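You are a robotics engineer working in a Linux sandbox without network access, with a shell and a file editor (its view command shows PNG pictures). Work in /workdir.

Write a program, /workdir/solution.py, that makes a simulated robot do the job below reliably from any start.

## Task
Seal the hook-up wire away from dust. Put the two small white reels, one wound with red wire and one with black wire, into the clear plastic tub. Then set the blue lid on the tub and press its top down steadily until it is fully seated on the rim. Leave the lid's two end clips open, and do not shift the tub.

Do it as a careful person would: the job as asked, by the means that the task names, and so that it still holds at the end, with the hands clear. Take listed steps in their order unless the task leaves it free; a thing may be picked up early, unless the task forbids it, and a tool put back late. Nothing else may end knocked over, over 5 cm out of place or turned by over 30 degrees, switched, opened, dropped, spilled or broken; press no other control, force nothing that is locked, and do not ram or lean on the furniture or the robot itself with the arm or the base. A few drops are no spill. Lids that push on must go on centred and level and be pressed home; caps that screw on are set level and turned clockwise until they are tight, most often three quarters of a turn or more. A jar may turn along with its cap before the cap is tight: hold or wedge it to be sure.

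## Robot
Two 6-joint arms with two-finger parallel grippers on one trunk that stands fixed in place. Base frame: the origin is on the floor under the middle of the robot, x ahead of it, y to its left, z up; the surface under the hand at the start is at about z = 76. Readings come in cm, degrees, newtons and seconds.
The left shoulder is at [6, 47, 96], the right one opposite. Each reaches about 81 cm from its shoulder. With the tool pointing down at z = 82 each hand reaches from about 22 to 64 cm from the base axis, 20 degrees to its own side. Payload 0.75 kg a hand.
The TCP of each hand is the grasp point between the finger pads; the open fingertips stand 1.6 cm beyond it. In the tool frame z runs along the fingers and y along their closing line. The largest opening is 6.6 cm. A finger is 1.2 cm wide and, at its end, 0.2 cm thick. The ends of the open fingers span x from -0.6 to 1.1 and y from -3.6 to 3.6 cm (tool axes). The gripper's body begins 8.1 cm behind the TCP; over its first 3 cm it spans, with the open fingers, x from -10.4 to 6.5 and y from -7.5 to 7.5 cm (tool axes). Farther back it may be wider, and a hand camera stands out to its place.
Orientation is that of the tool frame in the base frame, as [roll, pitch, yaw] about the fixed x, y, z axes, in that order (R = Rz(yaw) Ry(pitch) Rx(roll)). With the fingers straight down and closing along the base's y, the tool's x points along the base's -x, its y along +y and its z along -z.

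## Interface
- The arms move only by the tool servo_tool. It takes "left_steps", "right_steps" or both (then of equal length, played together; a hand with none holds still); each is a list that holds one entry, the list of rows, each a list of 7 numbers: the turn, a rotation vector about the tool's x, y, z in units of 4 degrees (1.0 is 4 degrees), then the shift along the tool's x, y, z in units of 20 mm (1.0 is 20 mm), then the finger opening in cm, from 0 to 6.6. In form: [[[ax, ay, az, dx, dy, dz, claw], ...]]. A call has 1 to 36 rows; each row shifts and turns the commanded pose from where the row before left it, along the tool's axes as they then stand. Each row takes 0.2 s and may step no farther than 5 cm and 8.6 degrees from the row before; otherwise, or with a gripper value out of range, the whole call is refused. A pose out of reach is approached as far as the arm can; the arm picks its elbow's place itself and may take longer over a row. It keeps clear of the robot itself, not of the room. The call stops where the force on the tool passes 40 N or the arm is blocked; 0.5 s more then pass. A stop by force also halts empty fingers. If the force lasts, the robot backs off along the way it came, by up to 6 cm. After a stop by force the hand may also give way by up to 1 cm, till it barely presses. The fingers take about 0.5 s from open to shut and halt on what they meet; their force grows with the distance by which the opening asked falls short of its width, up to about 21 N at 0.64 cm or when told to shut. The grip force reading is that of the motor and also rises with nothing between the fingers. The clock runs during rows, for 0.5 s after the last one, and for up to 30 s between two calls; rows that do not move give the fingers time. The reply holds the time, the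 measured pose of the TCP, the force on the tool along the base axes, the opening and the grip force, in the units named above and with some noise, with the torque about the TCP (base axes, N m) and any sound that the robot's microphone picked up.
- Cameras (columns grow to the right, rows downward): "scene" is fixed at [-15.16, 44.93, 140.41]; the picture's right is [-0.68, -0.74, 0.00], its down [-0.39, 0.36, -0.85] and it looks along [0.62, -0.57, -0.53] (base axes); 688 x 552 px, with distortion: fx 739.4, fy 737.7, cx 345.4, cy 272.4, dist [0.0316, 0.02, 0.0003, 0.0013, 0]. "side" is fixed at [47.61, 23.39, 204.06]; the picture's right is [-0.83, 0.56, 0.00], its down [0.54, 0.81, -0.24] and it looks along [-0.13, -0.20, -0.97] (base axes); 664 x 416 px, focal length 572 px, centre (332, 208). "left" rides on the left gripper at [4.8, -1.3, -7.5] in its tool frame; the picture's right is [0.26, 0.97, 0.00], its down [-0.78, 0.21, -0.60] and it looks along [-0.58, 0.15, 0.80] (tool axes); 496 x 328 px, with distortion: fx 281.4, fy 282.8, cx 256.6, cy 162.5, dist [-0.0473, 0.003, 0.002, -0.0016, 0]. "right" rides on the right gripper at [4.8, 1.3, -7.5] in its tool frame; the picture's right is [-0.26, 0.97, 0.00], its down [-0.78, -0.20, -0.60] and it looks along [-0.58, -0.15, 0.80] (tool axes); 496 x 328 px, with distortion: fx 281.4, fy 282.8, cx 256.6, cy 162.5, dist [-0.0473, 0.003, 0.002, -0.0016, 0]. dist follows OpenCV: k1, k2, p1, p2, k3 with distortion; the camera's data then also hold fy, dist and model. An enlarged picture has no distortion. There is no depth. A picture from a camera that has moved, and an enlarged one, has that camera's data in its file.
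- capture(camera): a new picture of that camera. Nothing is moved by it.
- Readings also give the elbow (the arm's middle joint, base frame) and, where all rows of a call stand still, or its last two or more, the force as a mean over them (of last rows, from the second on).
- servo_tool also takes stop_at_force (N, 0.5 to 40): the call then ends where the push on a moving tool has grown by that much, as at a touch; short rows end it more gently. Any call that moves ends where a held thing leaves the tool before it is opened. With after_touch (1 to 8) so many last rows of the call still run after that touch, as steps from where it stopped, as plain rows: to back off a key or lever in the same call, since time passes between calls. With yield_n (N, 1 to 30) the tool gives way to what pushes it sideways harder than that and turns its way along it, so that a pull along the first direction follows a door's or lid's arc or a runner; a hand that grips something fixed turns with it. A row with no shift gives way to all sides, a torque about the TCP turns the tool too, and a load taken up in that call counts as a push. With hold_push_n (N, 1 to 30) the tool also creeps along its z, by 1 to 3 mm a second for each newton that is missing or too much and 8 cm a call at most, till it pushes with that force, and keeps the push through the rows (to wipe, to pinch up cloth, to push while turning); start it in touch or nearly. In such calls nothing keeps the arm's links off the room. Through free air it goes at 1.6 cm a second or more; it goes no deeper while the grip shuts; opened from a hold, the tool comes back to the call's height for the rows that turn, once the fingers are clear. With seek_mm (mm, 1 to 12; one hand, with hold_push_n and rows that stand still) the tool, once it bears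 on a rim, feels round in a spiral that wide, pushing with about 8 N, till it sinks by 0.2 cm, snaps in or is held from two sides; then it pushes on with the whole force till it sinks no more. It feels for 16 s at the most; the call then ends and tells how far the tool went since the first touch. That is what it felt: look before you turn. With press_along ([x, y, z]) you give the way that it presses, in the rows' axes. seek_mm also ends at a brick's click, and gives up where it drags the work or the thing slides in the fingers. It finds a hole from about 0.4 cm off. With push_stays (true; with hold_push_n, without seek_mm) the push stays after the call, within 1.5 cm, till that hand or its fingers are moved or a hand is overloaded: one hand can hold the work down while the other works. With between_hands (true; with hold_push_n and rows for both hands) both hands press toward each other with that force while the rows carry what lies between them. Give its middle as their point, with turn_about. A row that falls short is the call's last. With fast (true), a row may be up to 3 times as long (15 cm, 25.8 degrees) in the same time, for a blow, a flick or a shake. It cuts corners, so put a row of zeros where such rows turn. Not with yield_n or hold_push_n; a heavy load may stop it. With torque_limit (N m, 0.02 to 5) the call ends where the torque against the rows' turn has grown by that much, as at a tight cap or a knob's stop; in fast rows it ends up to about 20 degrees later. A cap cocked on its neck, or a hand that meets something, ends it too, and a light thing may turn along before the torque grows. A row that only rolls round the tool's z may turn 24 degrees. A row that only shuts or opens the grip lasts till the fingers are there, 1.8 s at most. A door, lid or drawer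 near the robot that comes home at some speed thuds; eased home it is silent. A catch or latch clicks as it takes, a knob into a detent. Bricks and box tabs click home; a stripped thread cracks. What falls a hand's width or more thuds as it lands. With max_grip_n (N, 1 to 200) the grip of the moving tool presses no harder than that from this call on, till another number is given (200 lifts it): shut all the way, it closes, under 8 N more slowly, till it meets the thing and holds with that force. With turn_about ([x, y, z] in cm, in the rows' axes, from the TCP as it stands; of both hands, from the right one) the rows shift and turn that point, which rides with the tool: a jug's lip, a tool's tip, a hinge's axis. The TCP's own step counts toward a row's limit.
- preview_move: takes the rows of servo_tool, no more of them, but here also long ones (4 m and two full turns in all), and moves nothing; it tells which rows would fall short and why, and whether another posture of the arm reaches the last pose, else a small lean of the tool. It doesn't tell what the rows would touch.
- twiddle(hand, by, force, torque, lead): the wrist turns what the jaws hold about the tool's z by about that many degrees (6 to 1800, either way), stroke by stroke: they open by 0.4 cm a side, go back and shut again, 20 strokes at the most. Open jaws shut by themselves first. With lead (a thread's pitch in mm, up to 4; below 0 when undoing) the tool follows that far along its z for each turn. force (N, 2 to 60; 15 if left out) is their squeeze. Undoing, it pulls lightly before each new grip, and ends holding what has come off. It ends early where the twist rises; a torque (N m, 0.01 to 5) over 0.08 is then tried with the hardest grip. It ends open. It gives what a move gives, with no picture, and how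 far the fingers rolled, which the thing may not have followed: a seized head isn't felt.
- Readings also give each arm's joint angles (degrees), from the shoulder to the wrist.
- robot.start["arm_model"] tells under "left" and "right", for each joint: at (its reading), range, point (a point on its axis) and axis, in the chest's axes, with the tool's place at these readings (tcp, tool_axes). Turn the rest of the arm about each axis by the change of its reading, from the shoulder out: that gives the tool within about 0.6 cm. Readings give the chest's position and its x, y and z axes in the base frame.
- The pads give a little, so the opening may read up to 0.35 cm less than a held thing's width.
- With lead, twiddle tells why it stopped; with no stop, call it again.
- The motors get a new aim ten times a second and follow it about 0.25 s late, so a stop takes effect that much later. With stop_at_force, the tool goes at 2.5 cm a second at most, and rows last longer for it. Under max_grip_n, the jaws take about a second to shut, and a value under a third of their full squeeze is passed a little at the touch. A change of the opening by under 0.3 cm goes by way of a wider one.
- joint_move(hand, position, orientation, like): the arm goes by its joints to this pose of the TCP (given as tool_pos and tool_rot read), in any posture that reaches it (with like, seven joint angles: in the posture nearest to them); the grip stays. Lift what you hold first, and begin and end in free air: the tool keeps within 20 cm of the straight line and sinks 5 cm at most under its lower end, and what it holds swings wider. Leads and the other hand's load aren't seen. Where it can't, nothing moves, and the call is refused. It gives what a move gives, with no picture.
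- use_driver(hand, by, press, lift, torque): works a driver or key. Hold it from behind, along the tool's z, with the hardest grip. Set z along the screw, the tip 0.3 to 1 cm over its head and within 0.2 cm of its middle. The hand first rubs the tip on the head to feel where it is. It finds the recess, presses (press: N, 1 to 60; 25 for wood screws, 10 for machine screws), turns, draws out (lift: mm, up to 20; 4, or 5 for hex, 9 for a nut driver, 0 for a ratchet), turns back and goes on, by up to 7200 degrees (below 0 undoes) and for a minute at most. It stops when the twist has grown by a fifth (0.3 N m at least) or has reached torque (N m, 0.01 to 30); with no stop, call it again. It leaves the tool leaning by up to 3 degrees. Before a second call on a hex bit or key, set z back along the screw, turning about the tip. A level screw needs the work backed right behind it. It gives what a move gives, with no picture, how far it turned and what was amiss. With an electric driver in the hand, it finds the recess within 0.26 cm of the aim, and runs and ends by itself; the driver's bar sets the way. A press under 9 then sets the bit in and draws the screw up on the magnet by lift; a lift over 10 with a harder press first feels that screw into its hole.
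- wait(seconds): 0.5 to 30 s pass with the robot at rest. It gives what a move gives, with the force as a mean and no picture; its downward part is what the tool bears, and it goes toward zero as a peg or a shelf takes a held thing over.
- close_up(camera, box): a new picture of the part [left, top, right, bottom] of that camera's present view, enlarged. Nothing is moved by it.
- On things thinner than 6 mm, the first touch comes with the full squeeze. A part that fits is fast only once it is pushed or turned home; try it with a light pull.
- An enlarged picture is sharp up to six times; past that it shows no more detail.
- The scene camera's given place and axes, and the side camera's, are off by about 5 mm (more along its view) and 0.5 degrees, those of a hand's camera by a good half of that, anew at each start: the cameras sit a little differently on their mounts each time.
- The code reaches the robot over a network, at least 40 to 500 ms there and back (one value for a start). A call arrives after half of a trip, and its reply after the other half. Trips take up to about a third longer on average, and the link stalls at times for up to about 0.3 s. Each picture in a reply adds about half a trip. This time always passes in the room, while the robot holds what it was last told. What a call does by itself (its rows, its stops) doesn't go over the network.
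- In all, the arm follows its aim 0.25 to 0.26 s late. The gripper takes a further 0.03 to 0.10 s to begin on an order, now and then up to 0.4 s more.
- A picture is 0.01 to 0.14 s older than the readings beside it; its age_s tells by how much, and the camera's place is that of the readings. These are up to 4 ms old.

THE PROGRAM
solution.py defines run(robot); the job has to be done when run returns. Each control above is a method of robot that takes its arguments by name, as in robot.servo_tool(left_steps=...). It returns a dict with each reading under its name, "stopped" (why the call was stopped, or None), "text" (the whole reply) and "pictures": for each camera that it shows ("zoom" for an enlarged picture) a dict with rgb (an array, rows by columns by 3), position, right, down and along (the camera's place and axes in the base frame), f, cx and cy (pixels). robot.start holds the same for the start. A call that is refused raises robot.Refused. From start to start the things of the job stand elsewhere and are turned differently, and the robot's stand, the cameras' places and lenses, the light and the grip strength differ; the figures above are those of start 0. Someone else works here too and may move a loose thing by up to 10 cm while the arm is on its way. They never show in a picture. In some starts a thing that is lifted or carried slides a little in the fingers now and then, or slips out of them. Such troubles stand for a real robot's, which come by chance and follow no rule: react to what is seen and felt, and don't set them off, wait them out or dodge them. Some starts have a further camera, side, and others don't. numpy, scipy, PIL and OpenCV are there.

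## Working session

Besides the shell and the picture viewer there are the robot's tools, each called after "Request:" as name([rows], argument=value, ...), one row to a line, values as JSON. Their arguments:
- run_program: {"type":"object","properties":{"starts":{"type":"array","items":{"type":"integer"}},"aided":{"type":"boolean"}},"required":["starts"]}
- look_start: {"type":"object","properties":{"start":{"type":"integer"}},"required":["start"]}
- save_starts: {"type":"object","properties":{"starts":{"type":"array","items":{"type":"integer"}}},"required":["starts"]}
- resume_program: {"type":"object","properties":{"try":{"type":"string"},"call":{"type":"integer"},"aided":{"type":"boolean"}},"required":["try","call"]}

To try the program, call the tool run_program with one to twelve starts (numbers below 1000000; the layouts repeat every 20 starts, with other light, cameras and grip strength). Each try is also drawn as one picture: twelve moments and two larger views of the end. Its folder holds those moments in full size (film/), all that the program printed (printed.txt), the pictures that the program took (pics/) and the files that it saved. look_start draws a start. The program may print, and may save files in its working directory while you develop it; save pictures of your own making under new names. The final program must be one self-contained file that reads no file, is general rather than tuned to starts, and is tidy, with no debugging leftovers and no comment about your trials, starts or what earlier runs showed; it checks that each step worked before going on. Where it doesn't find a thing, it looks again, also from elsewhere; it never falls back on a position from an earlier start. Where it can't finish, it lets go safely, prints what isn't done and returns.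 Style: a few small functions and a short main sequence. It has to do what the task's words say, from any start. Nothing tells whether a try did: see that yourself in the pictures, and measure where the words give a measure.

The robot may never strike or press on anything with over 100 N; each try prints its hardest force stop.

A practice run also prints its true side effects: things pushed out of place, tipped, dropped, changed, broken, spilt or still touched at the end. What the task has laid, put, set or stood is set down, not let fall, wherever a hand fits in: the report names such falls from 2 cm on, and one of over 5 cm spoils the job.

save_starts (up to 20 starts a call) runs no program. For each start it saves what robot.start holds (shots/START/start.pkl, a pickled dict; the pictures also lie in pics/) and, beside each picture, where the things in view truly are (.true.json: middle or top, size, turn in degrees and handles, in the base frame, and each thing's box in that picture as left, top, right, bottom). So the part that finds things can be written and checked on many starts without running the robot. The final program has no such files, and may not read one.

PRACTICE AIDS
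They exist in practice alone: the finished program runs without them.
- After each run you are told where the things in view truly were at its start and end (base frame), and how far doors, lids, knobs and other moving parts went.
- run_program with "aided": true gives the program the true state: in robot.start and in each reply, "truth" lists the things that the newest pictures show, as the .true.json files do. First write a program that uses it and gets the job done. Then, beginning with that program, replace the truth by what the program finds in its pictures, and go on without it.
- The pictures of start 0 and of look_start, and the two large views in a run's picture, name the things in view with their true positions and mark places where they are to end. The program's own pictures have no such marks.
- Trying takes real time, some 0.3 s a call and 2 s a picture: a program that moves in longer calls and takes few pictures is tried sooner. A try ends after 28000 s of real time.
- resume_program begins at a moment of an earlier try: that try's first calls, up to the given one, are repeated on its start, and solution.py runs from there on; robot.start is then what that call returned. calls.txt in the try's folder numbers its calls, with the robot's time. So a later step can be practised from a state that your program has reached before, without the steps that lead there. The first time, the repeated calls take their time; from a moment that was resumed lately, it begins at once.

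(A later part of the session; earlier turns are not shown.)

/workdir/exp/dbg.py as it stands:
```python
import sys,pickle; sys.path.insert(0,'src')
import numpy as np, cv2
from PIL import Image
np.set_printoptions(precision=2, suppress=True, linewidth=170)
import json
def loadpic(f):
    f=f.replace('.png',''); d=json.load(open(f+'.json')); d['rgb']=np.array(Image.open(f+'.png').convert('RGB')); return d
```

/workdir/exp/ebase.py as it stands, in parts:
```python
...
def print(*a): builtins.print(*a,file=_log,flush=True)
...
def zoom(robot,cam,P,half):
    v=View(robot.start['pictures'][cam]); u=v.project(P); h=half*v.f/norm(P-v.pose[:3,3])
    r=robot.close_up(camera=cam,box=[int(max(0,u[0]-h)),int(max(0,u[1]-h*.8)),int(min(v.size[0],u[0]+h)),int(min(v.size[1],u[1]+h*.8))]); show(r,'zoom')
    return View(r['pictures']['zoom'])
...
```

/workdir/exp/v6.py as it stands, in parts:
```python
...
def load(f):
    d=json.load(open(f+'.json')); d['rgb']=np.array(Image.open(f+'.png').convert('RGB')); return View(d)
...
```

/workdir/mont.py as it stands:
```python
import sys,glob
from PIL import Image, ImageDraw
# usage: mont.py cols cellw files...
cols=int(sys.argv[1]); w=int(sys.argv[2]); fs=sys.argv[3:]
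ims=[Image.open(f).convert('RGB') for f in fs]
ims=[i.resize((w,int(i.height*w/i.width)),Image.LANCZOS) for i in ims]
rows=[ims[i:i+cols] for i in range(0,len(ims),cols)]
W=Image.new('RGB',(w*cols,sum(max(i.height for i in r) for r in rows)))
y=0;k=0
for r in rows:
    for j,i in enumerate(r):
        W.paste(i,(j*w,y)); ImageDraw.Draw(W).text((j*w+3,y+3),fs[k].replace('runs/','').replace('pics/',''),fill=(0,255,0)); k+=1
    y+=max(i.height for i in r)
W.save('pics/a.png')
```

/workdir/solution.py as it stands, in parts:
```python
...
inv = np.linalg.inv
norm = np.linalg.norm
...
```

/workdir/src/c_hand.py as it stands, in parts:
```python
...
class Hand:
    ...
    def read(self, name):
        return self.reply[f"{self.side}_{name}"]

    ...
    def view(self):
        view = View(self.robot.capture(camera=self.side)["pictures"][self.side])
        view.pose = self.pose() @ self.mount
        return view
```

View /workdir/pics/a.png

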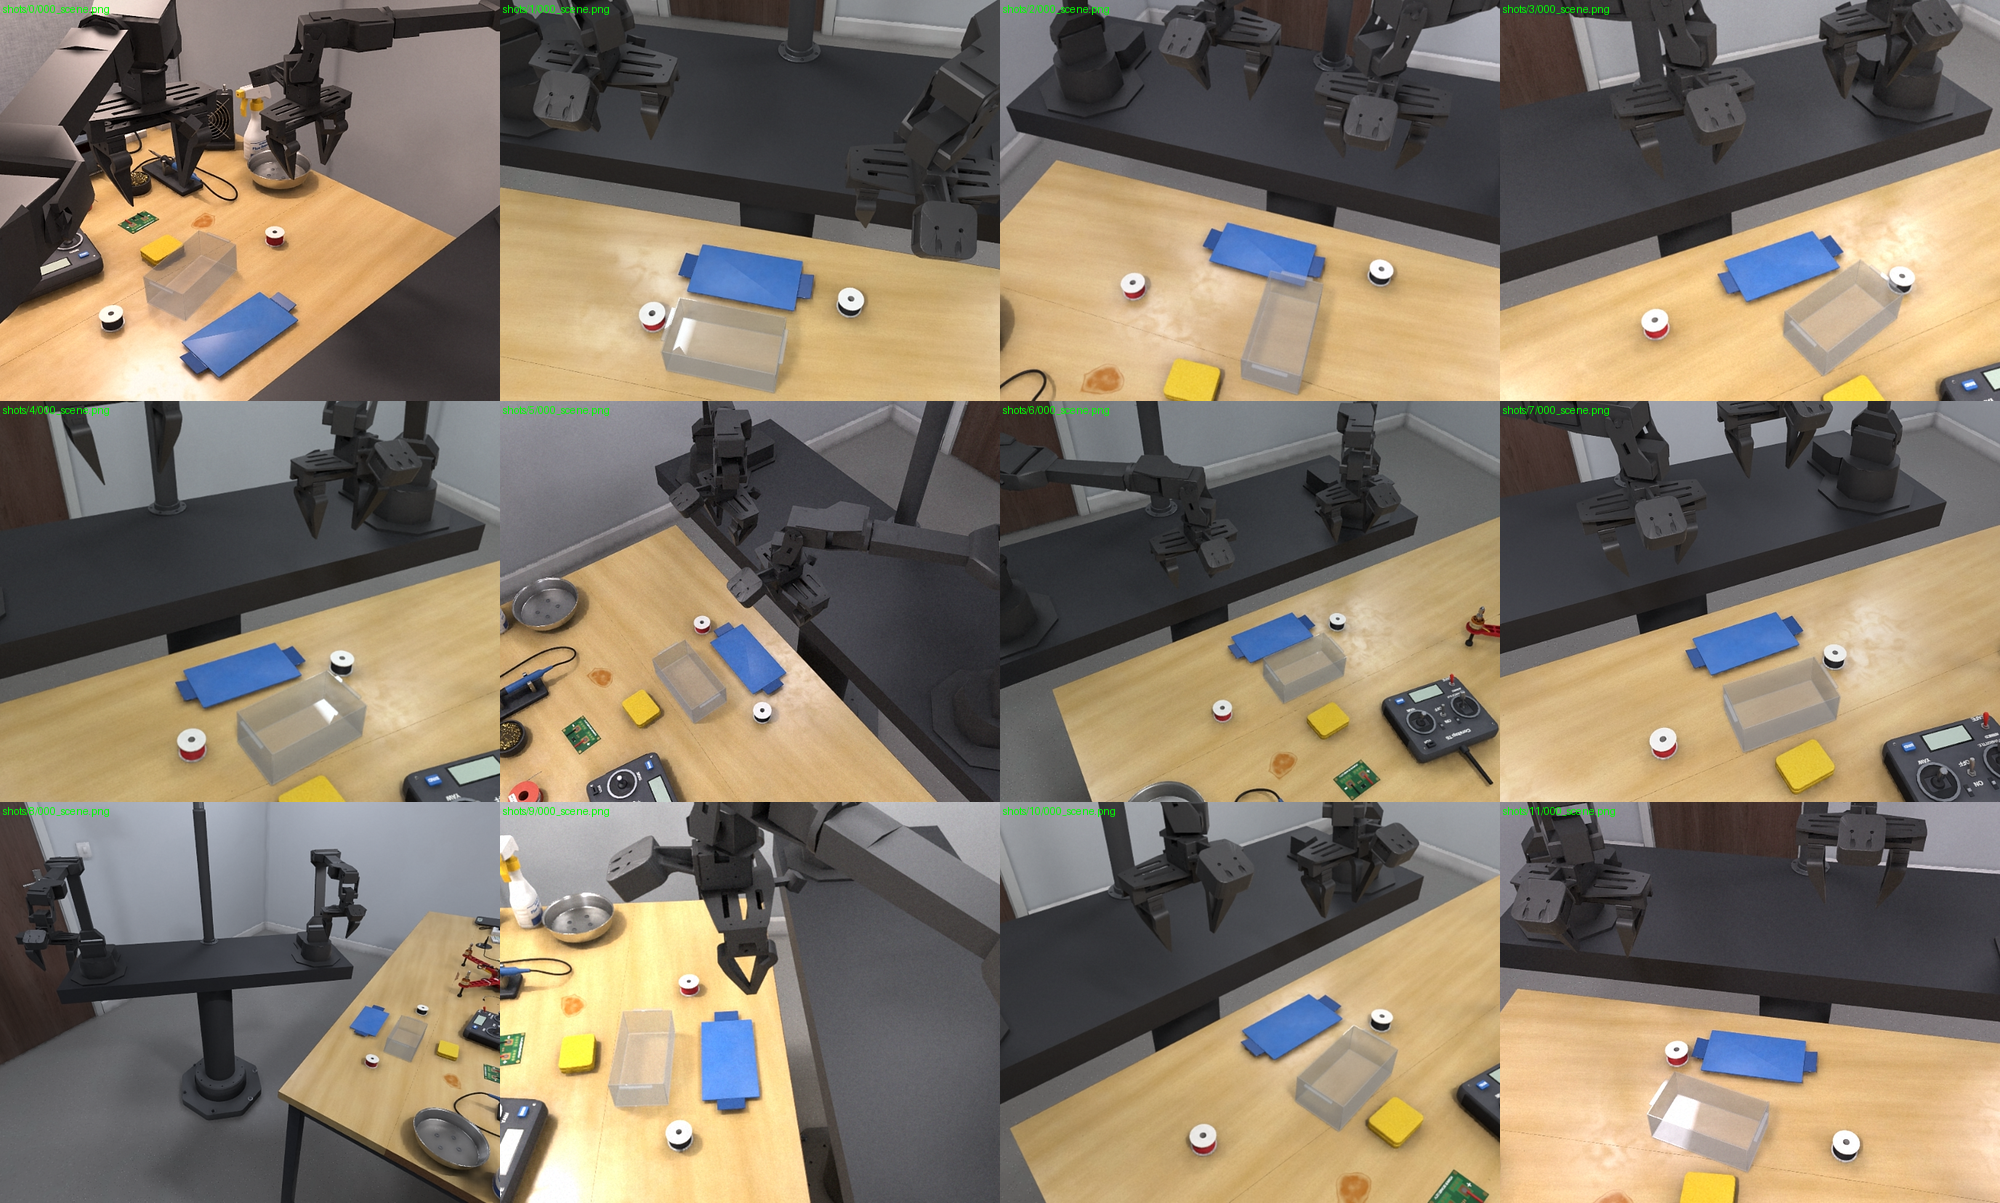

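```bash
cd /workdir && ls runs/009_start16/pics | grep png; python3 mont.py 4 496 $(ls runs/009_start16/pics/*left.png) shots/{9,11,1,19,17,8}/pics/000_left.png; python3 -c "
from PIL import Image; import glob
print([Image.open(f).size for f in glob.glob('runs/009_start16/pics/*zoom.png')])"; head -12 runs/009_start15/log.txt | cut -c1-300
```

```text
000_left.png
000_right.png
000_scene.png
000_side.png
005_left.png
007_zoom.png
010_left.png
012_left.png
017_left.png
019_left.png
025_zoom.png
032_left.png
044_zoom.png
054_zoom.png
058_zoom.png
077_zoom.png
[(688, 548), (688, 548), (688, 548), (688, 548), (688, 548), (688, 548)]
go 2 [ 0.19  0.15 -0.13 -0.7   0.3  -0.  ] [11.3, 1.5, 5.6] 4.7
go 1 [-0.05 -0.04 -0.48  0.6   0.5  -0.2 ] [9.0, -10.0, 6.3] 8.0
zoom [('tub lid', [32.0, 0.0, 76.3], -90.0, 0, None, [76.0, 76.7]), ('left lid', [32.0, 9.5, 76.7], None, None, 99.9, None), ('right li', [32.0, -9.5, 76.7], None, None, 99.9, None), ('spares t', [45.3, 10.2, 79.0], -105.0, 0, None, [76.0, 82.0])]
go 1 [ 0.22 -0.03  0.16 -0.1  -0.37 -0.1 ] [-18.7, 7.8, -2.0] 12.3
see [np.float64(0.9807692307692307)] [ 46.33   9.8   79.19  -0.    -0.   -99.5 ] [ 2.84 -1.2   0.  ]
go 1 [ 0.02  0.16 -0.01  0.26 -0.28  0.09] [4.2, -2.9, 5.5] 14.2
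see [np.float64(0.3557692307692308)] [  47.28    9.83   79.17   -0.01    0.   -100.56] [ 3.24 -6.22  0.12]
go 1 [ 0.16 -0.12  0.18 -0.19 -0.21  0.03] [-18.3, 7.5, -1.3] 16.1
go 1 [-0.16 -0.01 -0.16 -0.35  0.03  0.24] [13.1, -12.7, -1.4] 18.5
see [np.float64(0.8771929824561403)] [ 33.21  -0.22  76.96   0.    -0.   -83.89] [ 2.46 -2.24  0.05]
go 3 [ 0.01 -0.18  0.07 -0.56 -0.35 -0.03] [3.5, -3.7, -6.1] 23.8
see [np.float64(0.9824561403508771)] [ 33.26  -0.22  76.82   0.    -0.   -83.48] [ 2.59 -1.86  0.04]
```

View /workdir/pics/a.png

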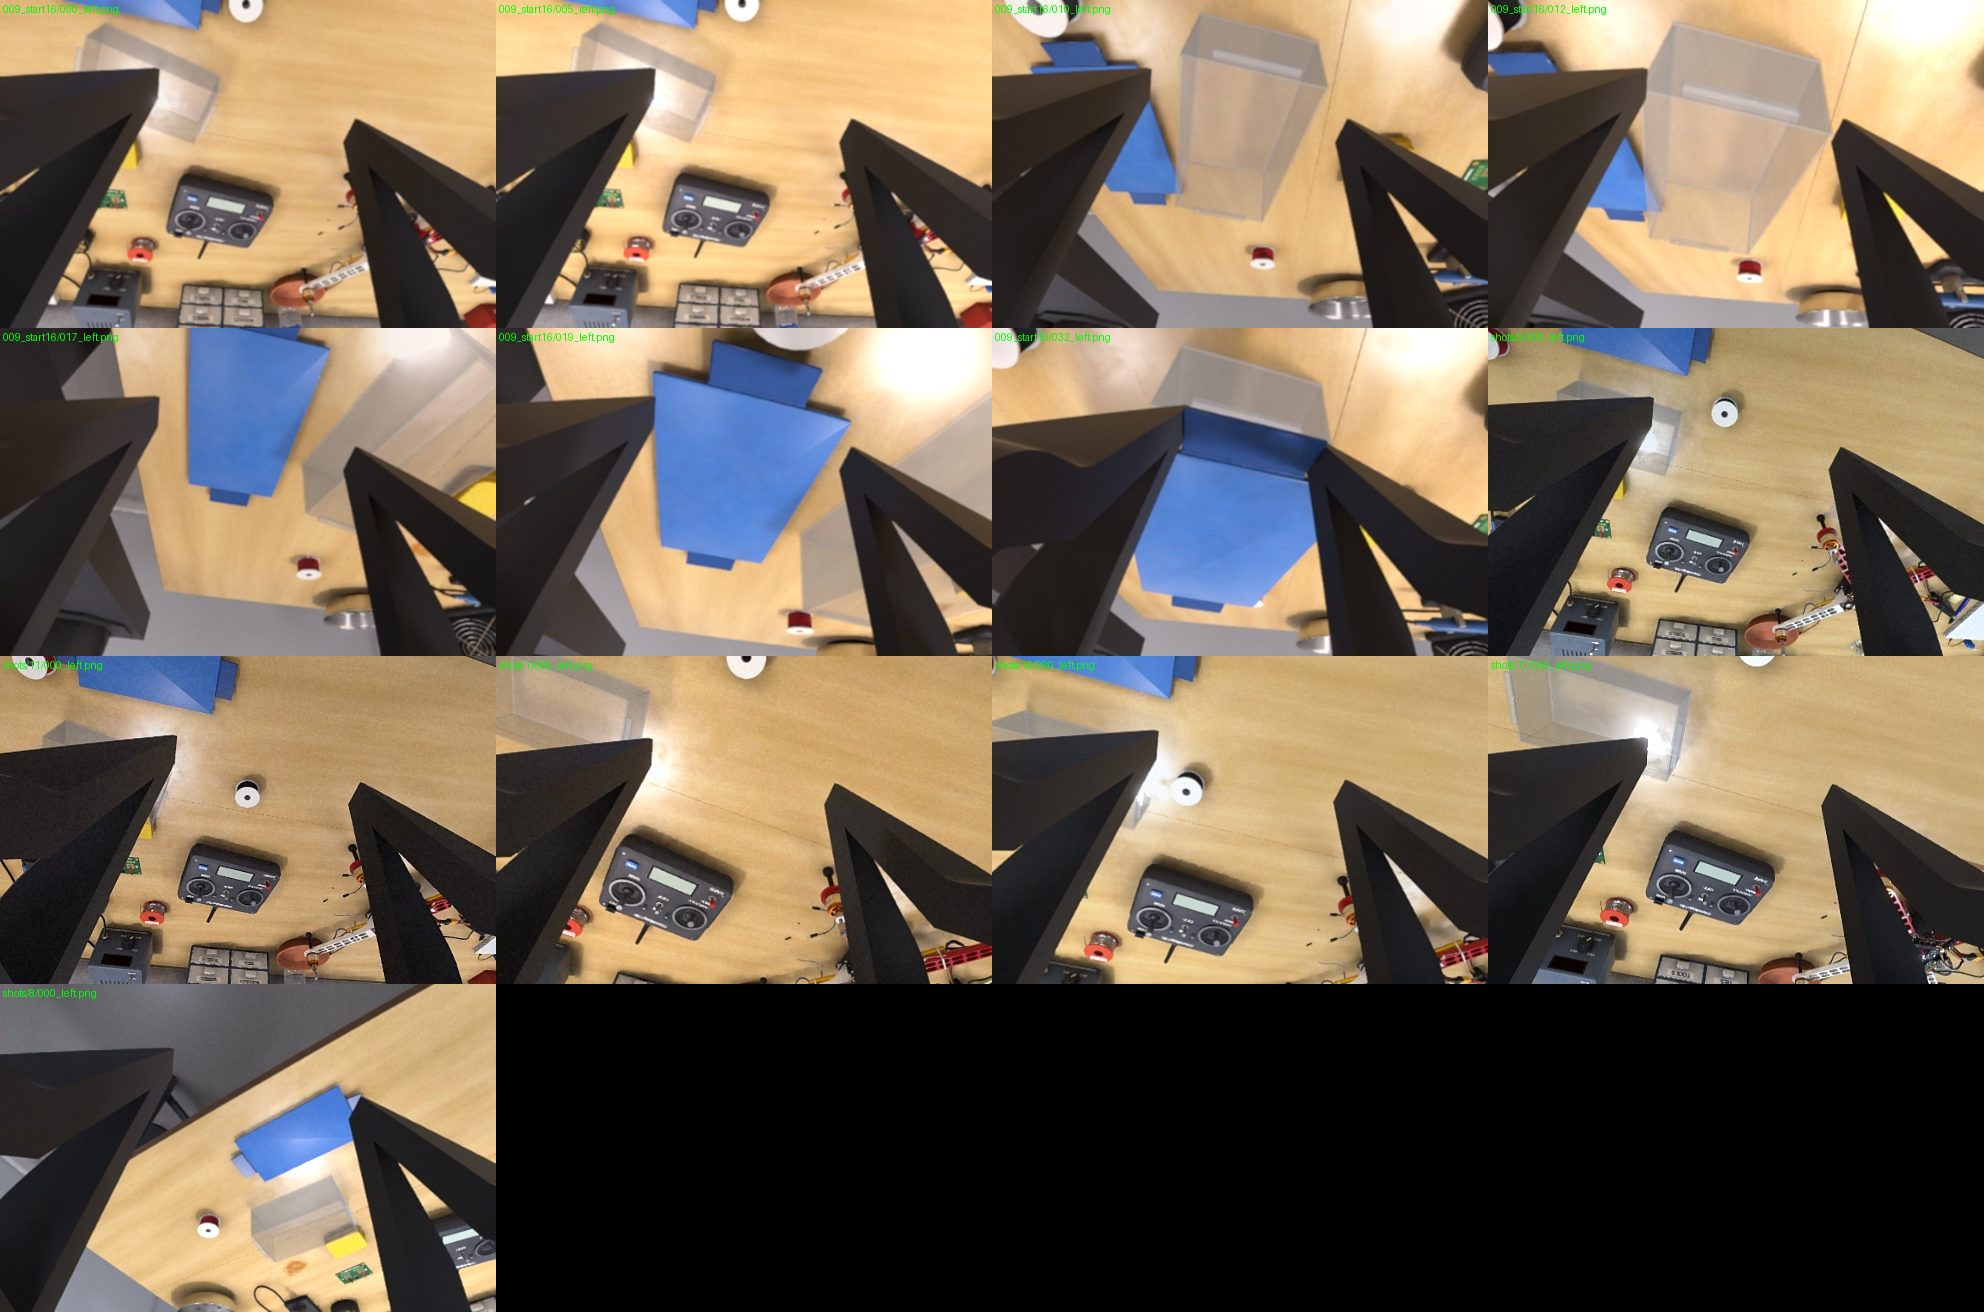

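```bash
cd /workdir && mkdir -p old && cp -r src old/src1 && cat > src/a_geom.py <<'EOF'
"""Put the two wire reels into the clear tub, set the blue lid on it and press it home.

Lengths are in cm and angles in degrees. A pose is a 4 x 4 matrix in the base frame.
Things are found by fitting their outlines to pictures: roughly with the fixed cameras,
then exactly with the camera of the hand that works on them.
"""
from collections import namedtuple
from itertools import product

import cv2
import numpy as np
from numpy.linalg import inv, norm, solve
from scipy.ndimage import gaussian_filter1d
from scipy.spatial.transform import Rotation

TABLE = 76.0
# Half sizes. A thing's origin is its middle and its x runs along its length.
TUB = np.array([7.7, 4.2, 3.0])
LID = np.array([8.4, 4.6, 0.125])
CLIP = np.array([1.0, 2.2, 0.08])
REEL = np.array([1.875, 1.875, 1.175])


class Trouble(Exception):
    """A step did not go as planned."""


# ---------------------------------------------------------------- geometry

def pose(at=(0, 0, 0), turn=(0, 0, 0)):
    T = np.eye(4)
    T[:3, :3] = Rotation.from_rotvec(turn, degrees=True).as_matrix()
    T[:3, 3] = at
    return T


def up(height):
    return pose((0, 0, height))


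def yawed(angle):
    return pose(turn=(0, 0, angle))


def apply(T, points):
    return np.asarray(points, float) @ T[:3, :3].T + T[:3, 3]


def turn_of(T):
    return Rotation.from_matrix(T[:3, :3]).as_rotvec(degrees=True)


def twist(T):
    return np.r_[T[:3, 3], turn_of(T)]


def gap(start, end):
    """Shift and turn, along the base axes, that lead from one pose to another."""
    return np.r_[end[:3, 3] - start[:3, 3], turn_of(end @ inv(start))]


def moved(T, by):
    return pose(T[:3, 3] + by[:3], by[3:]) @ pose(turn=turn_of(T))


def corners(half):
    return np.array(list(product((-1, 1), repeat=3))) * half

EOF
cat > src/b_vis.py <<'EOF'
from a_geom import *
# ---------------------------------------------------------------- shapes
# A mark is four points: one on an edge, one just along it and one on each face beside it.

def marks_at(points, *directions):
    return np.stack([points] + [points + 0.02 * np.asarray(d) for d in directions], axis=1)


def line_marks(a, b, face, other_face, spacing=0.5):
    return marks_at(np.linspace(a, b, int(norm(b - a) / spacing) + 2)[1:-1], b - a, face, other_face)


def box_marks(half):
    marks = []
    for k, a, b in product(range(3), (1, -1), (1, -1)):
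        u, v, w = np.roll(np.diag(half), k, axis=0)
        marks.append(line_marks(a * u + b * v - w, a * u + b * v + w, -a * u, -b * v))
    return np.concatenate(marks)


def tub_marks():
    marks = box_marks(TUB)
    return marks[(abs(marks[:, 0, 1]) > 2.9) | (marks[:, 0, 2] < 0)]  # ledges blur the rim's ends


def lid_marks():
    plate = box_marks(LID)
    clip = apply(pose((9.5, 0, 0.13), (0, -10, 0)), box_marks(CLIP))
    clip = clip[clip[:, 0, 0] > LID[0] + 0.4]
    return np.concatenate([plate[abs(plate[:, 0, 1]) > CLIP[1] + 0.3], clip, apply(yawed(180), clip)])


def reel_marks():
    out = np.array([yawed(a)[:3, 0] for a in range(0, 360, 12)])
    along, top = np.cross(out, (0, 0, 1)), (0, 0, REEL[2])
    hole = marks_at(0.47 * out + top, along, out, out)
    return np.concatenate([marks_at(REEL[0] * out + top, along, -out, -out), hole[::2]])


def finger_marks():
    edges = np.array([[(-0.47, 3.28, 0), (0.47, 3.28, 0)], [(-0.47, 3.52, 0), (-0.89, 4.36, 2)],
                      [(0.47, 3.28, 0), (1.15, 3.44, 2)]])
    inside = np.array([0.12, 3.8, 1.55])
    finger = np.concatenate([line_marks(a, b, inside - a, inside - a, 0.18) for a, b in edges])
    return np.concatenate([finger, finger * (1, -1, 1)])


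def warmth(rgb):
    return (rgb[..., 0] - rgb[..., 2]) / (rgb[..., 0] + rgb[..., 2] + 20)


# The look of a shape is higher on it than beside it, by about its contrast.
Shape = namedtuple("Shape", "name marks look contrast heights yaws")
TUBS = Shape("tub", tub_marks(), lambda rgb: -abs(warmth(rgb)) - 0.15 * np.log(rgb[..., 0] + 20), 0.06,
             [TUB[2]], range(0, 180, 10))
LIDS = Shape("lid", lid_marks(), lambda rgb: np.clip(-warmth(rgb), -0.05, 0.3), 0.25,
             [0.575, 6.13], range(0, 180, 10))
REELS = Shape("reel", reel_marks(), lambda rgb: rgb.min(axis=2), 30, [REEL[2]], [0])
FINGERS = Shape("fingers", finger_marks(), lambda rgb: -np.minimum(rgb.max(axis=2), 150), 40, [], [])


# ---------------------------------------------------------------- seeing

class View:
    """An undistorted picture with its camera's pose and a mask of what may be looked at."""

    def __init__(self, picture):
        self.f, self.centre = picture["f"], np.array([picture["cx"], picture["cy"]])
        rgb = np.ascontiguousarray(picture["rgb"])
        if picture.get("dist") is not None:
            ideal = np.array([[self.f, 0, self.centre[0]], [0, self.f, self.centre[1]], [0, 0, 1]])
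            real = ideal.copy()
            real[1, 1] = picture["fy"]
            rgb = cv2.undistort(rgb, real, np.asarray(picture["dist"], float), None, ideal)
        self.rgb = rgb.astype(np.float32)
        self.free = np.pad(np.ones_like(self.rgb[4:-4, 4:-4, 0]), 4)
        axes = np.column_stack([picture["right"], picture["down"], picture["along"]])
        self.pose = pose(picture["position"], turn_of(axes))

    def project(self, points):
        p = apply(inv(self.pose), np.reshape(points, (-1, 3))).reshape(np.shape(points))
        return self.centre + self.f * p[..., :2] / np.maximum(p[..., 2:], 0.5)

    def hide(self, points):
        cv2.fillConvexPoly(self.free, cv2.convexHull(self.project(points).astype(np.int32)), 0)


def sample(image, pixels):
    flat = pixels.reshape(len(pixels), -1, 2).astype(np.float32)
    return cv2.remap(image, flat, None, cv2.INTER_LINEAR, borderMode=cv2.BORDER_REPLICATE).reshape(pixels.shape[:-1])


def outline(view, marks):
    """Each mark's pixel, the outward normal there, and whether it lies on the silhouette."""
    at, ahead, *faces = np.moveaxis(view.project(marks), -2, 0)
    normal = (ahead - at)[..., ::-1] * (1, -1)
    side, other_side = (np.sign(np.sum(normal * (at - face), axis=-1)) for face in faces)
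    return at, normal * (side / (norm(normal, axis=-1) + 1e-9))[..., None], side == other_side


def find_edges(image, at, out, reach):
    """Where the image drops most within reach along each normal, and by how much."""
    steps = np.arange(-reach - 4, reach + 4.1, 0.25)
    across = at[:, None] + steps[:, None] * out[:, None]
    strip = np.mean([sample(image, across + k * out[:, None, ::-1] * (1, -1)) for k in range(-2, 3)], axis=0)
    drop = -14 * gaussian_filter1d(strip, 4, order=1)
    best = np.arange(len(at)), np.argmax(drop * np.clip(1 - (steps / (reach + 2)) ** 2, 0, 1), axis=1)
    return across[best], drop[best]


def fit(shape, view, guess, slack=(3, 3, 3, 8, 8, 8), reach=1.0, in_sight=0.6):
    """The pose near the guess that fits the picture, and the share of the outline that bears it out."""
    image, T, prior = shape.look(view.rgb), guess, np.diag(np.array(slack, float) ** -2)
    for span in reach * np.array([1, 0.7, 0.5, 0.3, 0.2, 0.1, 0, 0]):
        pixels = np.clip(span * view.f / norm(T[:3, 3] - view.pose[:3, 3]), 2.5, 60)
        at, out, silhouette = outline(view, apply(T, shape.marks))
        edge, drop = find_edges(image, at, out, pixels)
        seen = silhouette & (sample(view.free, at) == 1) & (sample(view.free, edge) == 1)
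        nudged = [T @ pose(d[:3], d[3:]) for d in 0.01 * np.eye(7, 6)]
        *others, miss = (np.sum((edge - view.project(apply(U, shape.marks[:, 0]))) * out, axis=1) / (0.3 * pixels)
                         for U in nudged)
        J, step = (miss - others).T / 0.01, np.zeros(6)
        for _ in range(5):
            weighted = J.T * seen * np.clip(drop / shape.contrast, 0, 1) / (1 + (miss - J @ step) ** 2)
            step = solve(weighted @ J + prior, weighted @ miss + prior @ twist(inv(T) @ guess))
        T = T @ pose(step[:3], step[3:])
    hits = seen & (drop > 0.4 * shape.contrast) & (abs(miss) < 2)
    return T, hits.sum() / max(seen.sum(), in_sight * silhouette.sum())


def scan(shape, view, count=6):
    """The likeliest rough poses of a shape in a picture."""
    image, guesses = cv2.GaussianBlur(shape.look(view.rgb), (0, 0), 1), []
    marks = shape.marks[::1 + len(shape.marks) // 60]
    for height, yaw in product(shape.heights, shape.yaws):
        step = 1.0 if len(shape.yaws) > 1 else 0.6
        cells = np.mgrid[15:90:step, -100:100:step, :1].reshape(3, -1).T + (0, 0, TABLE + height)
        cells = cells[np.all(abs(view.project(cells) - view.centre) < view.centre, axis=1)]
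        at, out, silhouette = outline(view, cells[:, None, None] + apply(yawed(yaw), marks))
        out *= 0.7 * step * view.f / norm(cells - view.pose[:3, 3], axis=1)[:, None, None]
        drop = np.clip((sample(image, at - out) - sample(image, at + out)) / shape.contrast, -1, 1.5)
        score = np.sum(drop * silhouette * sample(view.free, at), axis=1) / silhouette.sum(axis=1)
        guesses += [(pose(cells[k], (0, 0, yaw)), score[k]) for k in np.argsort(-score)[:400 // len(shape.yaws)]]
    return distinct(guesses)[:count]


def distinct(finds):
    """The poses of (pose, score) pairs, best first, without those that repeat a better one."""
    kept = []
    for T, _ in sorted(finds, key=lambda find: -find[1]):
        if all(norm(T[:3, 3] - other[:3, 3]) > 3 for other in kept):
            kept.append(T)
    return kept

EOF
cat > exp/s1.py <<'EOF'
from dbg import *
from b_vis import *
import time,glob
names={'tub':['spares tub'],'lid':['tub lid'],'reel':['red wire reel','black wire reel']}
cams=sys.argv[1].split(',')
for i in eval(sys.argv[2]):
    s=pickle.load(open(f'shots/{i}/start.pkl','rb')); T={}
    for f in glob.glob(f'shots/{i}/pics/*.true.json'):
        for t in json.load(open(f))['things']: T[t['name']]=t
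    for c in cams:
        if c not in s['pictures']: continue
        v=View(s['pictures'][c]); line=f'{i} {c} '
        for sh in (TUBS,LIDS,REELS):
            t0=time.time(); gs=scan(sh,v); t1=time.time()
            fs=[fit(sh,v,g,(3,3,.3,1,1,10),1.0) for g in gs]
            d=[min(norm(f[0][:2,3]-T[n]['centre'][:2]) for n in names[sh.name]) for f in fs]
            line+=f'| {sh.name} '+' '.join(f'#{k}:{f[1]:.2f}({e:.1f})' for k,(f,e) in enumerate(zip(fs,d)) if e<2.6 and f[1]>.5)+f' bad {max([f[1] for f,e in zip(fs,d) if e>=2.6]+[0]):.2f} {t1-t0:.1f}s '
        print(line)
EOF
python3 exp/s1.py scene,side "range(20)"
```

```text
0 scene | tub #0:1.00(0.8) bad 0.60 4.2s | lid #0:1.00(0.8) #4:0.61(1.7) bad 0.80 8.1s | reel #0:1.00(1.2) #1:1.00(1.0) bad 0.60 0.6s 
0 side | tub #0:1.00(0.6) #2:0.63(1.4) bad 0.75 3.3s | lid #0:0.70(0.6) #1:0.68(0.9) bad 0.54 9.5s | reel #0:1.00(0.6) #1:1.00(0.7) bad 0.62 0.8s 
1 scene | tub #0:0.89(0.6) bad 0.53 1.5s | lid #0:1.00(0.6) #2:0.53(1.5) bad 0.80 3.1s | reel #0:1.00(0.4) #1:1.00(0.7) bad 0.42 0.2s 
1 side | tub  bad 0.58 3.0s | lid #0:1.00(0.7) #1:0.84(0.7) bad 0.47 5.7s | reel #0:1.00(0.7) #1:1.00(0.5) bad 0.69 0.6s 
2 scene | tub #0:1.00(1.0) #1:0.77(1.2) bad 0.78 1.5s | lid #0:1.00(0.9) bad 0.77 3.4s | reel #0:1.00(1.1) #1:1.00(1.2) bad 0.56 0.3s 
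2 side | tub #0:0.88(0.4) bad 0.70 5.5s | lid #0:0.73(0.4) #1:0.55(1.3) bad 0.43 9.5s | reel #0:1.00(0.5) #1:1.00(0.4) bad 0.73 0.8s 
3 scene | tub #0:0.98(0.9) #1:0.98(0.9) #2:0.97(0.9) bad 0.41 1.5s | lid #0:1.00(0.9) #2:0.53(2.3) #3:0.54(2.1) bad 0.72 3.1s | reel #0:1.00(1.3) #1:1.00(1.3) bad 0.39 0.2s 
3 side | tub #0:0.97(0.2) bad 0.59 1.8s | lid #0:1.00(0.2) bad 0.46 3.8s | reel #0:0.98(0.2) #1:0.58(0.1) bad 0.64 0.4s 
4 scene | tub #0:0.98(0.3) bad 0.63 1.4s | lid #0:1.00(0.4) #2:0.53(1.4) bad 0.72 2.9s | reel #0:1.00(0.8) #1:1.00(0.8) bad 0.38 0.2s 
4 side | tub #0:1.00(0.8) bad 0.71 3.1s | lid #0:1.00(0.7) #1:0.82(1.8) #2:0.54(1.5) bad 0.42 6.9s | reel #0:1.00(0.8) #1:1.00(0.9) bad 0.71 0.6s 
5 scene | tub #0:1.00(0.8) bad 0.53 3.4s | lid #0:1.00(0.9) bad 0.94 6.8s | reel #0:1.00(1.0) #1:1.00(1.1) bad 0.49 0.5s 
5 side | tub #0:1.00(0.3) #1:0.68(2.5) #2:0.74(1.7) bad 0.48 2.0s | lid #0:0.92(0.4) bad 0.42 4.4s | reel #0:0.91(0.3) #1:1.00(0.4) bad 0.44 0.3s 
6 scene | tub #0:1.00(0.2) bad 0.57 2.9s | lid #0:1.00(0.5) #3:0.55(2.2) bad 0.86 5.5s | reel #0:1.00(0.8) #1:1.00(0.8) bad 0.56 0.5s 
6 side | tub #0:1.00(0.6) #2:0.71(1.8) bad 0.66 2.0s | lid #0:1.00(0.7) bad 0.47 3.9s | reel #0:1.00(0.6) #1:1.00(0.7) bad 0.53 0.4s 
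7 scene | tub #0:1.00(1.1) bad 0.49 1.6s | lid #0:1.00(1.0) #2:0.53(1.4) bad 0.74 3.7s | reel #0:1.00(0.6) #1:1.00(0.9) bad 0.40 0.3s 
7 side | tub #0:1.00(0.3) bad 0.70 3.1s | lid #0:0.94(0.2) #1:0.77(1.0) bad 0.46 7.3s | reel #0:1.00(0.3) #1:1.00(0.3) bad 0.64 0.6s Traceback (most recent call last):
  File "/workdir/exp/s1.py", line 14, in <module>
    t0=time.time(); gs=scan(sh,v); t1=time.time()
                       ~~~~^^^^^^
  File "/workdir/src/b_vis.py", line 141, in scan
    drop = np.clip((sample(image, at - out) - sample(image, at + out)) / shape.contrast, -1, 1.5)
                    ~~~~~~^^^^^^^^^^^^^^^^^
  File "/workdir/src/b_vis.py", line 90, in sample
    return cv2.remap(image, flat, None, cv2.INTER_LINEAR, borderMode=cv2.BORDER_REPLICATE).reshape(pixels.shape[:-1])
           ~~~~~~~~~^^^^^^^^^^^^^^^^^^^^^^^^^^^^^^^^^^^^^^^^^^^^^^^^^^^^^^^^^^^^^^^^^^^^^^
cv2.error: OpenCV(4.12.0) /io/opencv/modules/imgproc/src/imgwarp.cpp:1713: error: (-215:Assertion failed) dst.cols < SHRT_MAX && dst.rows < SHRT_MAX && src.cols < SHRT_MAX && src.rows < SHRT_MAX in function 'remap'
```

```bash
cd /workdir && python3 -c "
import pickle
s=pickle.load(open('shots/0/start.pkl','rb'))
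for k,v in s['arm_model']['left'].items(): print(k,v)
print(s.keys())
"; grep -h '!!' runs/00*/log.txt | cut -c1-400 | sort | uniq -c | sort -rn | head -12; sed -n 1,14p runs/009_start15/calls.txt | cut -c1-200
```

```text
at [49.89, 5.94, 0.0, 75.3, 0.04, 99.4, 49.72]
range [[-175.0, 175.0], [-104.0, 70.0], [0.0, 0.0], [2.0, 178.0], [-175.0, 175.0], [-105.0, 126.0], [-175.0, 175.0]]
point [[6.0, 47.0, -4.8], [6.0, 47.0, 0.0], [6.0, 47.0, 0.0], [11.82, 40.1, 29.22], [24.55, 24.98, 32.27], [30.92, 17.42, 33.79], [30.84, 17.5, 23.32]]
axis [[0.0, 0.0, -1.0], [0.7648, 0.6442, 0.0], [0.0, 0.0, 0.0], [0.7648, 0.6442, 0.0], [-0.6367, 0.7559, -0.1524], [0.7649, 0.6442, -0.0007], [0.0076, -0.008, 0.9999]]
slides [False, False, False, False, False, False, False]
tcp [30.77, 17.58, 13.82]
tool_axes [[-1.0, 0.0023, 0.0068], [0.0023, 1.0, 0.008], [-0.0068, 0.008, -0.9999]]
dict_keys(['stopped', 'text', 'time', 'left_tool_pos', 'left_tool_rot', 'left_wrist_force', 'left_torque', 'left_opening', 'left_grasp_force', 'left_joint angles', 'left_elbow', 'right_tool_pos', 'right_tool_rot', 'right_wrist_force', 'right_torque', 'right_opening', 'right_grasp_force', 'right_joint angles', 'right_elbow', 'chest position', 'chest axes', 'pictures', 'arm_model'])
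      1 !! ['heard: snap']
1 3.5 s servo_tool
2 4.7 s servo_tool
3 5.7 s servo_tool
4 6.0 s capture
5 8.0 s servo_tool
6 8.3 s close_up
7 12.3 s servo_tool
8 12.6 s capture
9 14.2 s servo_tool
10 14.5 s capture
11 16.1 s servo_tool
12 18.5 s servo_tool
13 18.8 s capture
14 20.6 s servo_tool
```

```bash
cd /workdir && python3 - <<'EOF'
s=open('src/b_vis.py').read()
a=s.index('def scan('); 
s=s[:a]+'''def scan(shape, view):
    """The likeliest rough poses of a level shape on or over the table."""
    cells = np.mgrid[15:90, -100:100, :1].reshape(3, -1).T
    cells = np.concatenate([cells + (0, 0, TABLE + height) for height in shape.heights])
    cells = cells[np.all(abs(view.project(cells) - view.centre) < view.centre, axis=1)]
    if not len(cells):
        return []
    image, guesses = cv2.GaussianBlur(shape.look(view.rgb), (0, 0), 1), []
    rays = apply(inv(view.pose), cells).astype(np.float32)
    for yaw in shape.yaws:
        turn = (inv(view.pose) @ yawed(yaw))[:3, :3]
        at, *others = np.moveaxis(shape.marks[::1 + len(shape.marks) // 60] @ turn.T, 1, 0).astype(np.float32)
        along, *faces = others - at
        side, other_side = (rays @ n.T + np.sum(at * n, axis=1) > 0 for n in np.cross(along, faces))
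        inward = 0.6 * sum(faces) / norm(sum(faces), axis=1, keepdims=True)
        inner, outer = (view.pixels(rays[:, None] + (at + d)) for d in (inward, -inward))
        drop = np.clip((sample(image, inner) - sample(image, outer)) / shape.contrast, -1, 1.5)
        score = np.mean(drop * sample(view.free, inner), axis=1, where=side == other_side)
        guesses += [(pose(cells[k], (0, 0, yaw)), score[k]) for k in np.argsort(-score)[:200 // len(shape.yaws)]]
    return distinct(guesses)[:4]


def distinct(finds):
    """The poses of (pose, score) pairs, best first, without those that repeat a better one."""
    kept = []
    for T, _ in sorted(finds, key=lambda find: -find[1]):
        if all(apart(T, other) > 3 for other in kept):
            kept.append(T)
    return kept


def find(shape, views, hints=(), in_sight=0.6):
    """Poses at which the pictures show a shape, the surest first."""
    finds = [fit(shape, view, guess, shape.slack, shape.reach, in_sight)
             for view in views for guess in [*hints, *scan(shape, view)]]
    return distinct([(T, support) for T, support in finds if support > 0.8])

'''
s=s.replace('''    def project(self, points):
        p = apply(inv(self.pose), np.reshape(points, (-1, 3))).reshape(np.shape(points))
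        return self.centre + self.f * p[..., :2] / np.maximum(p[..., 2:], 0.5)
''','''    def pixels(self, rays):
        scale = self.f / np.maximum(rays[..., 2], 0.5)
        return np.stack([rays[..., k] * scale + float(self.centre[k]) for k in (0, 1)], axis=-1)

    def project(self, points):
        return self.pixels(apply(inv(self.pose), points))
''')
s=s.replace('"name marks look contrast heights yaws"','"name marks look contrast slack reach heights yaws"')
s=s.replace('[TUB[2]], range','(3, 3, 3, 5, 5, 10), 1.5, [TUB[2]], range').replace('[0.575, 6.13], range','(3, 3, 3, 8, 8, 10), 2.0, [0.575, 6.13], range')
s=s.replace('30, [REEL[2]], [0])','30, (2, 2, 0.5, 2, 2, 0.1), 0.6, [REEL[2]], [0])').replace('40, [], [])','40, [0.3] * 6, 0.7, [], [])')
s=s.replace('def fit(shape, view, guess, slack=(3, 3, 3, 8, 8, 8), reach=1.0, in_sight=0.6):','def fit(shape, view, guess, in_sight=0.6):').replace('np.array(slack, float)','np.array(shape.slack, float)').replace('for span in reach *','for span in shape.reach *').replace('guess, shape.slack, shape.reach, in_sight)','guess, in_sight)')
open('src/b_vis.py','w').write(s)
s=open('src/a_geom.py').read()
s=s.replace('def corners(','''def apart(a, b):
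    return norm(a[:2, 3] - b[:2, 3])


def tilt(T):
    return np.degrees(np.arccos(np.clip(T[2, 2], -1, 1)))


def bearing(v):
    return np.degrees(np.arctan2(v[1], v[0]))


def corners(''')
open('src/a_geom.py','w').write(s)
EOF
sed -i 's/fit(sh,v,g,(3,3,.3,1,1,10),1.0)/fit(sh,v,g)/; s/and f\[1\]>.5/and f[1]>.7/' exp/s1.py; python3 exp/s1.py scene,side "range(20)"
```

```text
0 scene | tub #0:1.00(0.8) bad 0.70 0.6s | lid #0:1.00(0.9) #1:1.00(0.9) #2:1.00(0.9) bad 0.53 1.5s | reel #0:1.00(1.1) #1:1.00(1.0) bad 0.60 0.1s 
0 side | tub #0:1.00(0.8) bad 0.80 0.6s | lid #0:0.74(1.2) bad 0.55 1.2s | reel #0:1.00(0.7) #1:1.00(0.6) bad 0.62 0.1s 
1 scene | tub  bad 0.79 0.2s | lid #0:1.00(0.7) #1:1.00(0.7) #3:1.00(0.7) bad 0.00 0.4s | reel #0:1.00(0.7) #1:1.00(0.5) bad 0.32 0.0s 
1 side | tub  bad 0.63 0.4s | lid #0:1.00(0.9) #1:1.00(0.8) bad 0.21 0.9s | reel #0:1.00(0.7) #1:1.00(0.5) bad 0.69 0.0s 
2 scene | tub #0:1.00(1.0) #1:0.78(1.8) bad 0.51 0.3s | lid #0:1.00(0.9) #1:1.00(0.9) #3:1.00(0.9) bad 0.46 0.6s | reel #0:1.00(1.1) #1:1.00(1.2) bad 0.44 0.0s 
2 side | tub #0:0.88(0.3) bad 0.68 0.6s | lid #0:0.73(0.3) bad 0.46 1.4s | reel #0:1.00(0.5) #1:1.00(0.4) bad 0.73 0.1s 
3 scene | tub #0:0.98(0.8) #1:0.98(0.8) #3:0.73(2.1) bad 0.35 0.2s | lid #0:1.00(0.7) #1:1.00(0.7) #2:1.00(0.7) #3:1.00(0.7) bad 0.00 0.5s | reel #0:1.00(1.3) #1:1.00(1.4) bad 0.39 0.0s 
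3 side | tub #0:0.97(0.3) bad 0.64 0.3s | lid #0:1.00(0.3) bad 0.46 0.7s | reel #0:0.98(0.2) bad 0.47 0.0s 
4 scene | tub #0:0.98(0.3) bad 0.66 0.2s | lid #0:1.00(0.5) #1:1.00(0.4) #2:1.00(0.5) #3:1.00(0.4) bad 0.00 0.6s | reel #0:1.00(0.8) #1:1.00(0.7) bad 0.36 0.0s 
4 side | tub #0:1.00(0.8) bad 0.83 0.5s | lid #0:1.00(0.6) #2:1.00(0.6) bad 0.24 1.0s | reel #0:1.00(0.8) #1:1.00(1.0) bad 0.71 0.0s 
5 scene | tub #0:1.00(0.7) bad 0.80 0.4s | lid #0:1.00(0.7) #1:1.00(0.7) #2:1.00(0.7) bad 0.21 1.0s | reel #0:1.00(1.0) #1:1.00(1.1) bad 0.44 0.1s 
5 side | tub #0:1.00(0.3) bad 0.66 0.3s | lid #0:0.92(0.4) #1:0.92(0.4) bad 0.17 0.7s | reel #0:1.00(0.4) #1:0.91(0.3) bad 0.36 0.0s 
6 scene | tub #0:1.00(0.2) bad 0.64 0.5s | lid #0:1.00(0.2) #1:1.00(0.1) #2:1.00(0.2) #3:1.00(0.2) bad 0.00 1.0s | reel #0:1.00(0.8) #1:1.00(0.7) bad 0.32 0.1s 
6 side | tub #0:1.00(0.6) #2:0.71(2.0) bad 0.54 0.3s | lid #0:1.00(0.7) bad 0.42 0.6s | reel #0:1.00(0.6) #1:1.00(0.7) bad 0.42 0.0s 
7 scene | tub #0:1.00(1.2) bad 0.49 0.3s | lid #0:1.00(1.3) #1:1.00(1.3) #2:1.00(1.3) #3:1.00(1.3) bad 0.00 0.7s | reel #0:1.00(0.9) #1:1.00(0.6) bad 0.40 0.1s 
7 side | tub #0:1.00(0.3) bad 0.68 0.7s | lid #0:0.94(0.2) #2:0.94(0.2) #3:0.94(0.2) bad 0.46 1.3s | reel #0:1.00(0.3) #1:1.00(0.3) bad 0.60 0.1s 
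8 scene | tub #0:1.00(0.4) #2:1.00(0.8) bad 0.85 0.9s | lid #0:1.00(2.6) #1:1.00(1.5) bad 1.00 1.9s | reel #0:1.00(1.3) #1:1.00(2.2) bad 0.47 0.1s 
8 side | tub  bad 0.79 0.5s | lid  bad 0.25 1.1s | reel #0:1.00(0.3) #1:1.00(0.4) bad 0.47 0.0s 
9 scene | tub #0:1.00(2.1) bad 0.67 0.7s | lid #0:1.00(2.3) #1:1.00(2.3) #2:1.00(2.3) bad 0.15 1.5s | reel #0:1.00(1.4) #1:1.00(1.5) bad 0.64 0.1s 
9 side | tub #0:1.00(0.2) bad 0.74 0.4s | lid #0:0.72(0.2) #3:0.72(0.2) bad 0.39 0.7s | reel #0:1.00(0.3) #1:1.00(0.3) bad 0.33 0.0s 
10 scene | tub #0:1.00(0.5) #1:1.00(0.5) bad 0.75 0.4s | lid #0:1.00(1.1) #1:1.00(1.0) #2:1.00(1.2) bad 0.12 0.9s | reel #0:1.00(0.6) #1:1.00(1.1) bad 0.36 0.0s 
10 side | tub #0:0.94(0.4) bad 0.79 0.4s | lid #0:0.82(0.5) #1:0.82(0.5) bad 0.18 0.9s | reel #0:1.00(0.6) #3:0.76(0.5) bad 0.64 0.0s 
11 scene | tub #0:1.00(1.3) bad 0.77 0.3s | lid #0:1.00(1.3) #2:1.00(1.3) #3:1.00(1.3) bad 0.43 0.7s | reel #0:1.00(0.3) #1:1.00(0.7) bad 0.31 0.1s 
11 side | tub #1:0.91(0.3) bad 0.73 0.5s | lid #0:1.00(0.4) #1:1.00(0.4) #2:1.00(0.4) bad 0.16 1.1s | reel #0:1.00(0.1) #1:1.00(0.2) bad 0.69 0.1s 
12 scene | tub #0:0.89(1.8) bad 0.55 0.2s | lid #0:1.00(1.6) #2:1.00(1.6) bad 0.00 0.5s | reel #0:1.00(1.0) #1:1.00(0.8) bad 0.40 0.0s 
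12 side | tub #0:0.88(0.4) bad 0.79 0.7s | lid #0:1.00(0.3) #1:1.00(0.4) #2:1.00(0.3) bad 0.15 1.5s | reel #0:1.00(0.5) #1:1.00(0.5) bad 0.71 0.1s 
13 scene | tub #0:0.96(0.6) bad 0.80 0.2s | lid #0:1.00(0.6) #1:1.00(0.6) #2:1.00(0.6) #3:0.98(0.6) bad 0.00 0.6s | reel #0:1.00(0.7) #1:1.00(0.5) bad 0.27 0.0s 
13 side | tub #0:1.00(0.7) #1:0.77(1.1) bad 0.48 0.5s | lid #0:1.00(0.9) bad 0.39 1.0s | reel #0:1.00(0.7) #1:1.00(0.7) bad 0.62 0.0s 
14 scene | tub #0:1.00(0.7) bad 0.76 0.4s | lid #0:1.00(1.0) #1:1.00(1.0) bad 0.17 1.0s | reel #0:1.00(0.4) #1:1.00(0.2) bad 0.58 0.1s 
14 side | tub #0:1.00(0.3) bad 0.71 0.7s | lid #0:1.00(0.3) #1:1.00(0.3) bad 0.25 1.4s | reel #0:1.00(0.3) #1:1.00(0.3) bad 0.60 0.1s 
15 scene | tub #0:0.99(1.5) bad 0.54 0.3s | lid #0:1.00(1.5) #1:1.00(1.4) #3:1.00(1.4) bad 0.50 0.6s | reel #0:1.00(0.5) #1:1.00(0.6) bad 0.34 0.1s 
15 side | tub #0:1.00(0.1) bad 0.92 0.6s | lid #0:1.00(0.3) #1:1.00(0.1) #3:1.00(0.2) bad 0.33 1.4s | reel #0:1.00(0.1) #1:1.00(0.1) bad 0.49 0.1s 
16 scene | tub #0:0.90(1.3) bad 0.52 0.3s | lid #0:1.00(1.4) #1:1.00(1.4) #2:1.00(1.4) bad 0.13 0.6s | reel #0:1.00(0.6) #1:1.00(0.9) bad 0.21 0.1s 
16 side | tub #0:1.00(0.5) bad 0.79 0.7s | lid #0:0.74(0.0) bad 0.51 1.5s | reel #0:1.00(1.0) #1:1.00(0.7) bad 0.69 0.1s 
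17 scene | tub #0:0.91(0.4) bad 0.66 0.2s | lid #0:1.00(0.7) #1:1.00(0.7) bad 0.18 0.5s | reel #0:1.00(0.3) #1:1.00(0.4) bad 0.42 0.0s 
17 side | tub #0:0.85(0.2) bad 0.85 0.7s | lid #0:0.72(1.4) bad 0.47 1.5s | reel #0:1.00(0.2) #1:1.00(0.1) bad 0.69 0.1s 
18 scene | tub #0:1.00(0.7) bad 0.42 0.4s | lid #0:1.00(1.2) #1:1.00(1.1) #2:1.00(1.2) #3:1.00(1.2) bad 0.00 0.7s | reel #0:1.00(1.0) #1:1.00(0.7) bad 0.33 0.1s 
18 side | tub #0:0.94(0.9) bad 0.79 0.6s | lid #0:1.00(0.8) #1:1.00(0.8) bad 0.44 1.5s | reel #0:1.00(0.8) #1:1.00(0.7) bad 0.60 0.1s 
19 scene | tub #0:1.00(0.6) #2:1.00(0.6) bad 0.72 0.5s | lid #0:1.00(1.3) #1:1.00(1.2) bad 0.18 1.2s | reel #0:1.00(0.5) #1:1.00(1.0) bad 0.57 0.1s 
19 side | tub #0:1.00(0.5) bad 0.62 0.4s | lid #0:0.85(0.5) bad 0.55 0.9s | reel #0:1.00(0.6) #1:1.00(0.4) bad 0.53 0.1s 
```

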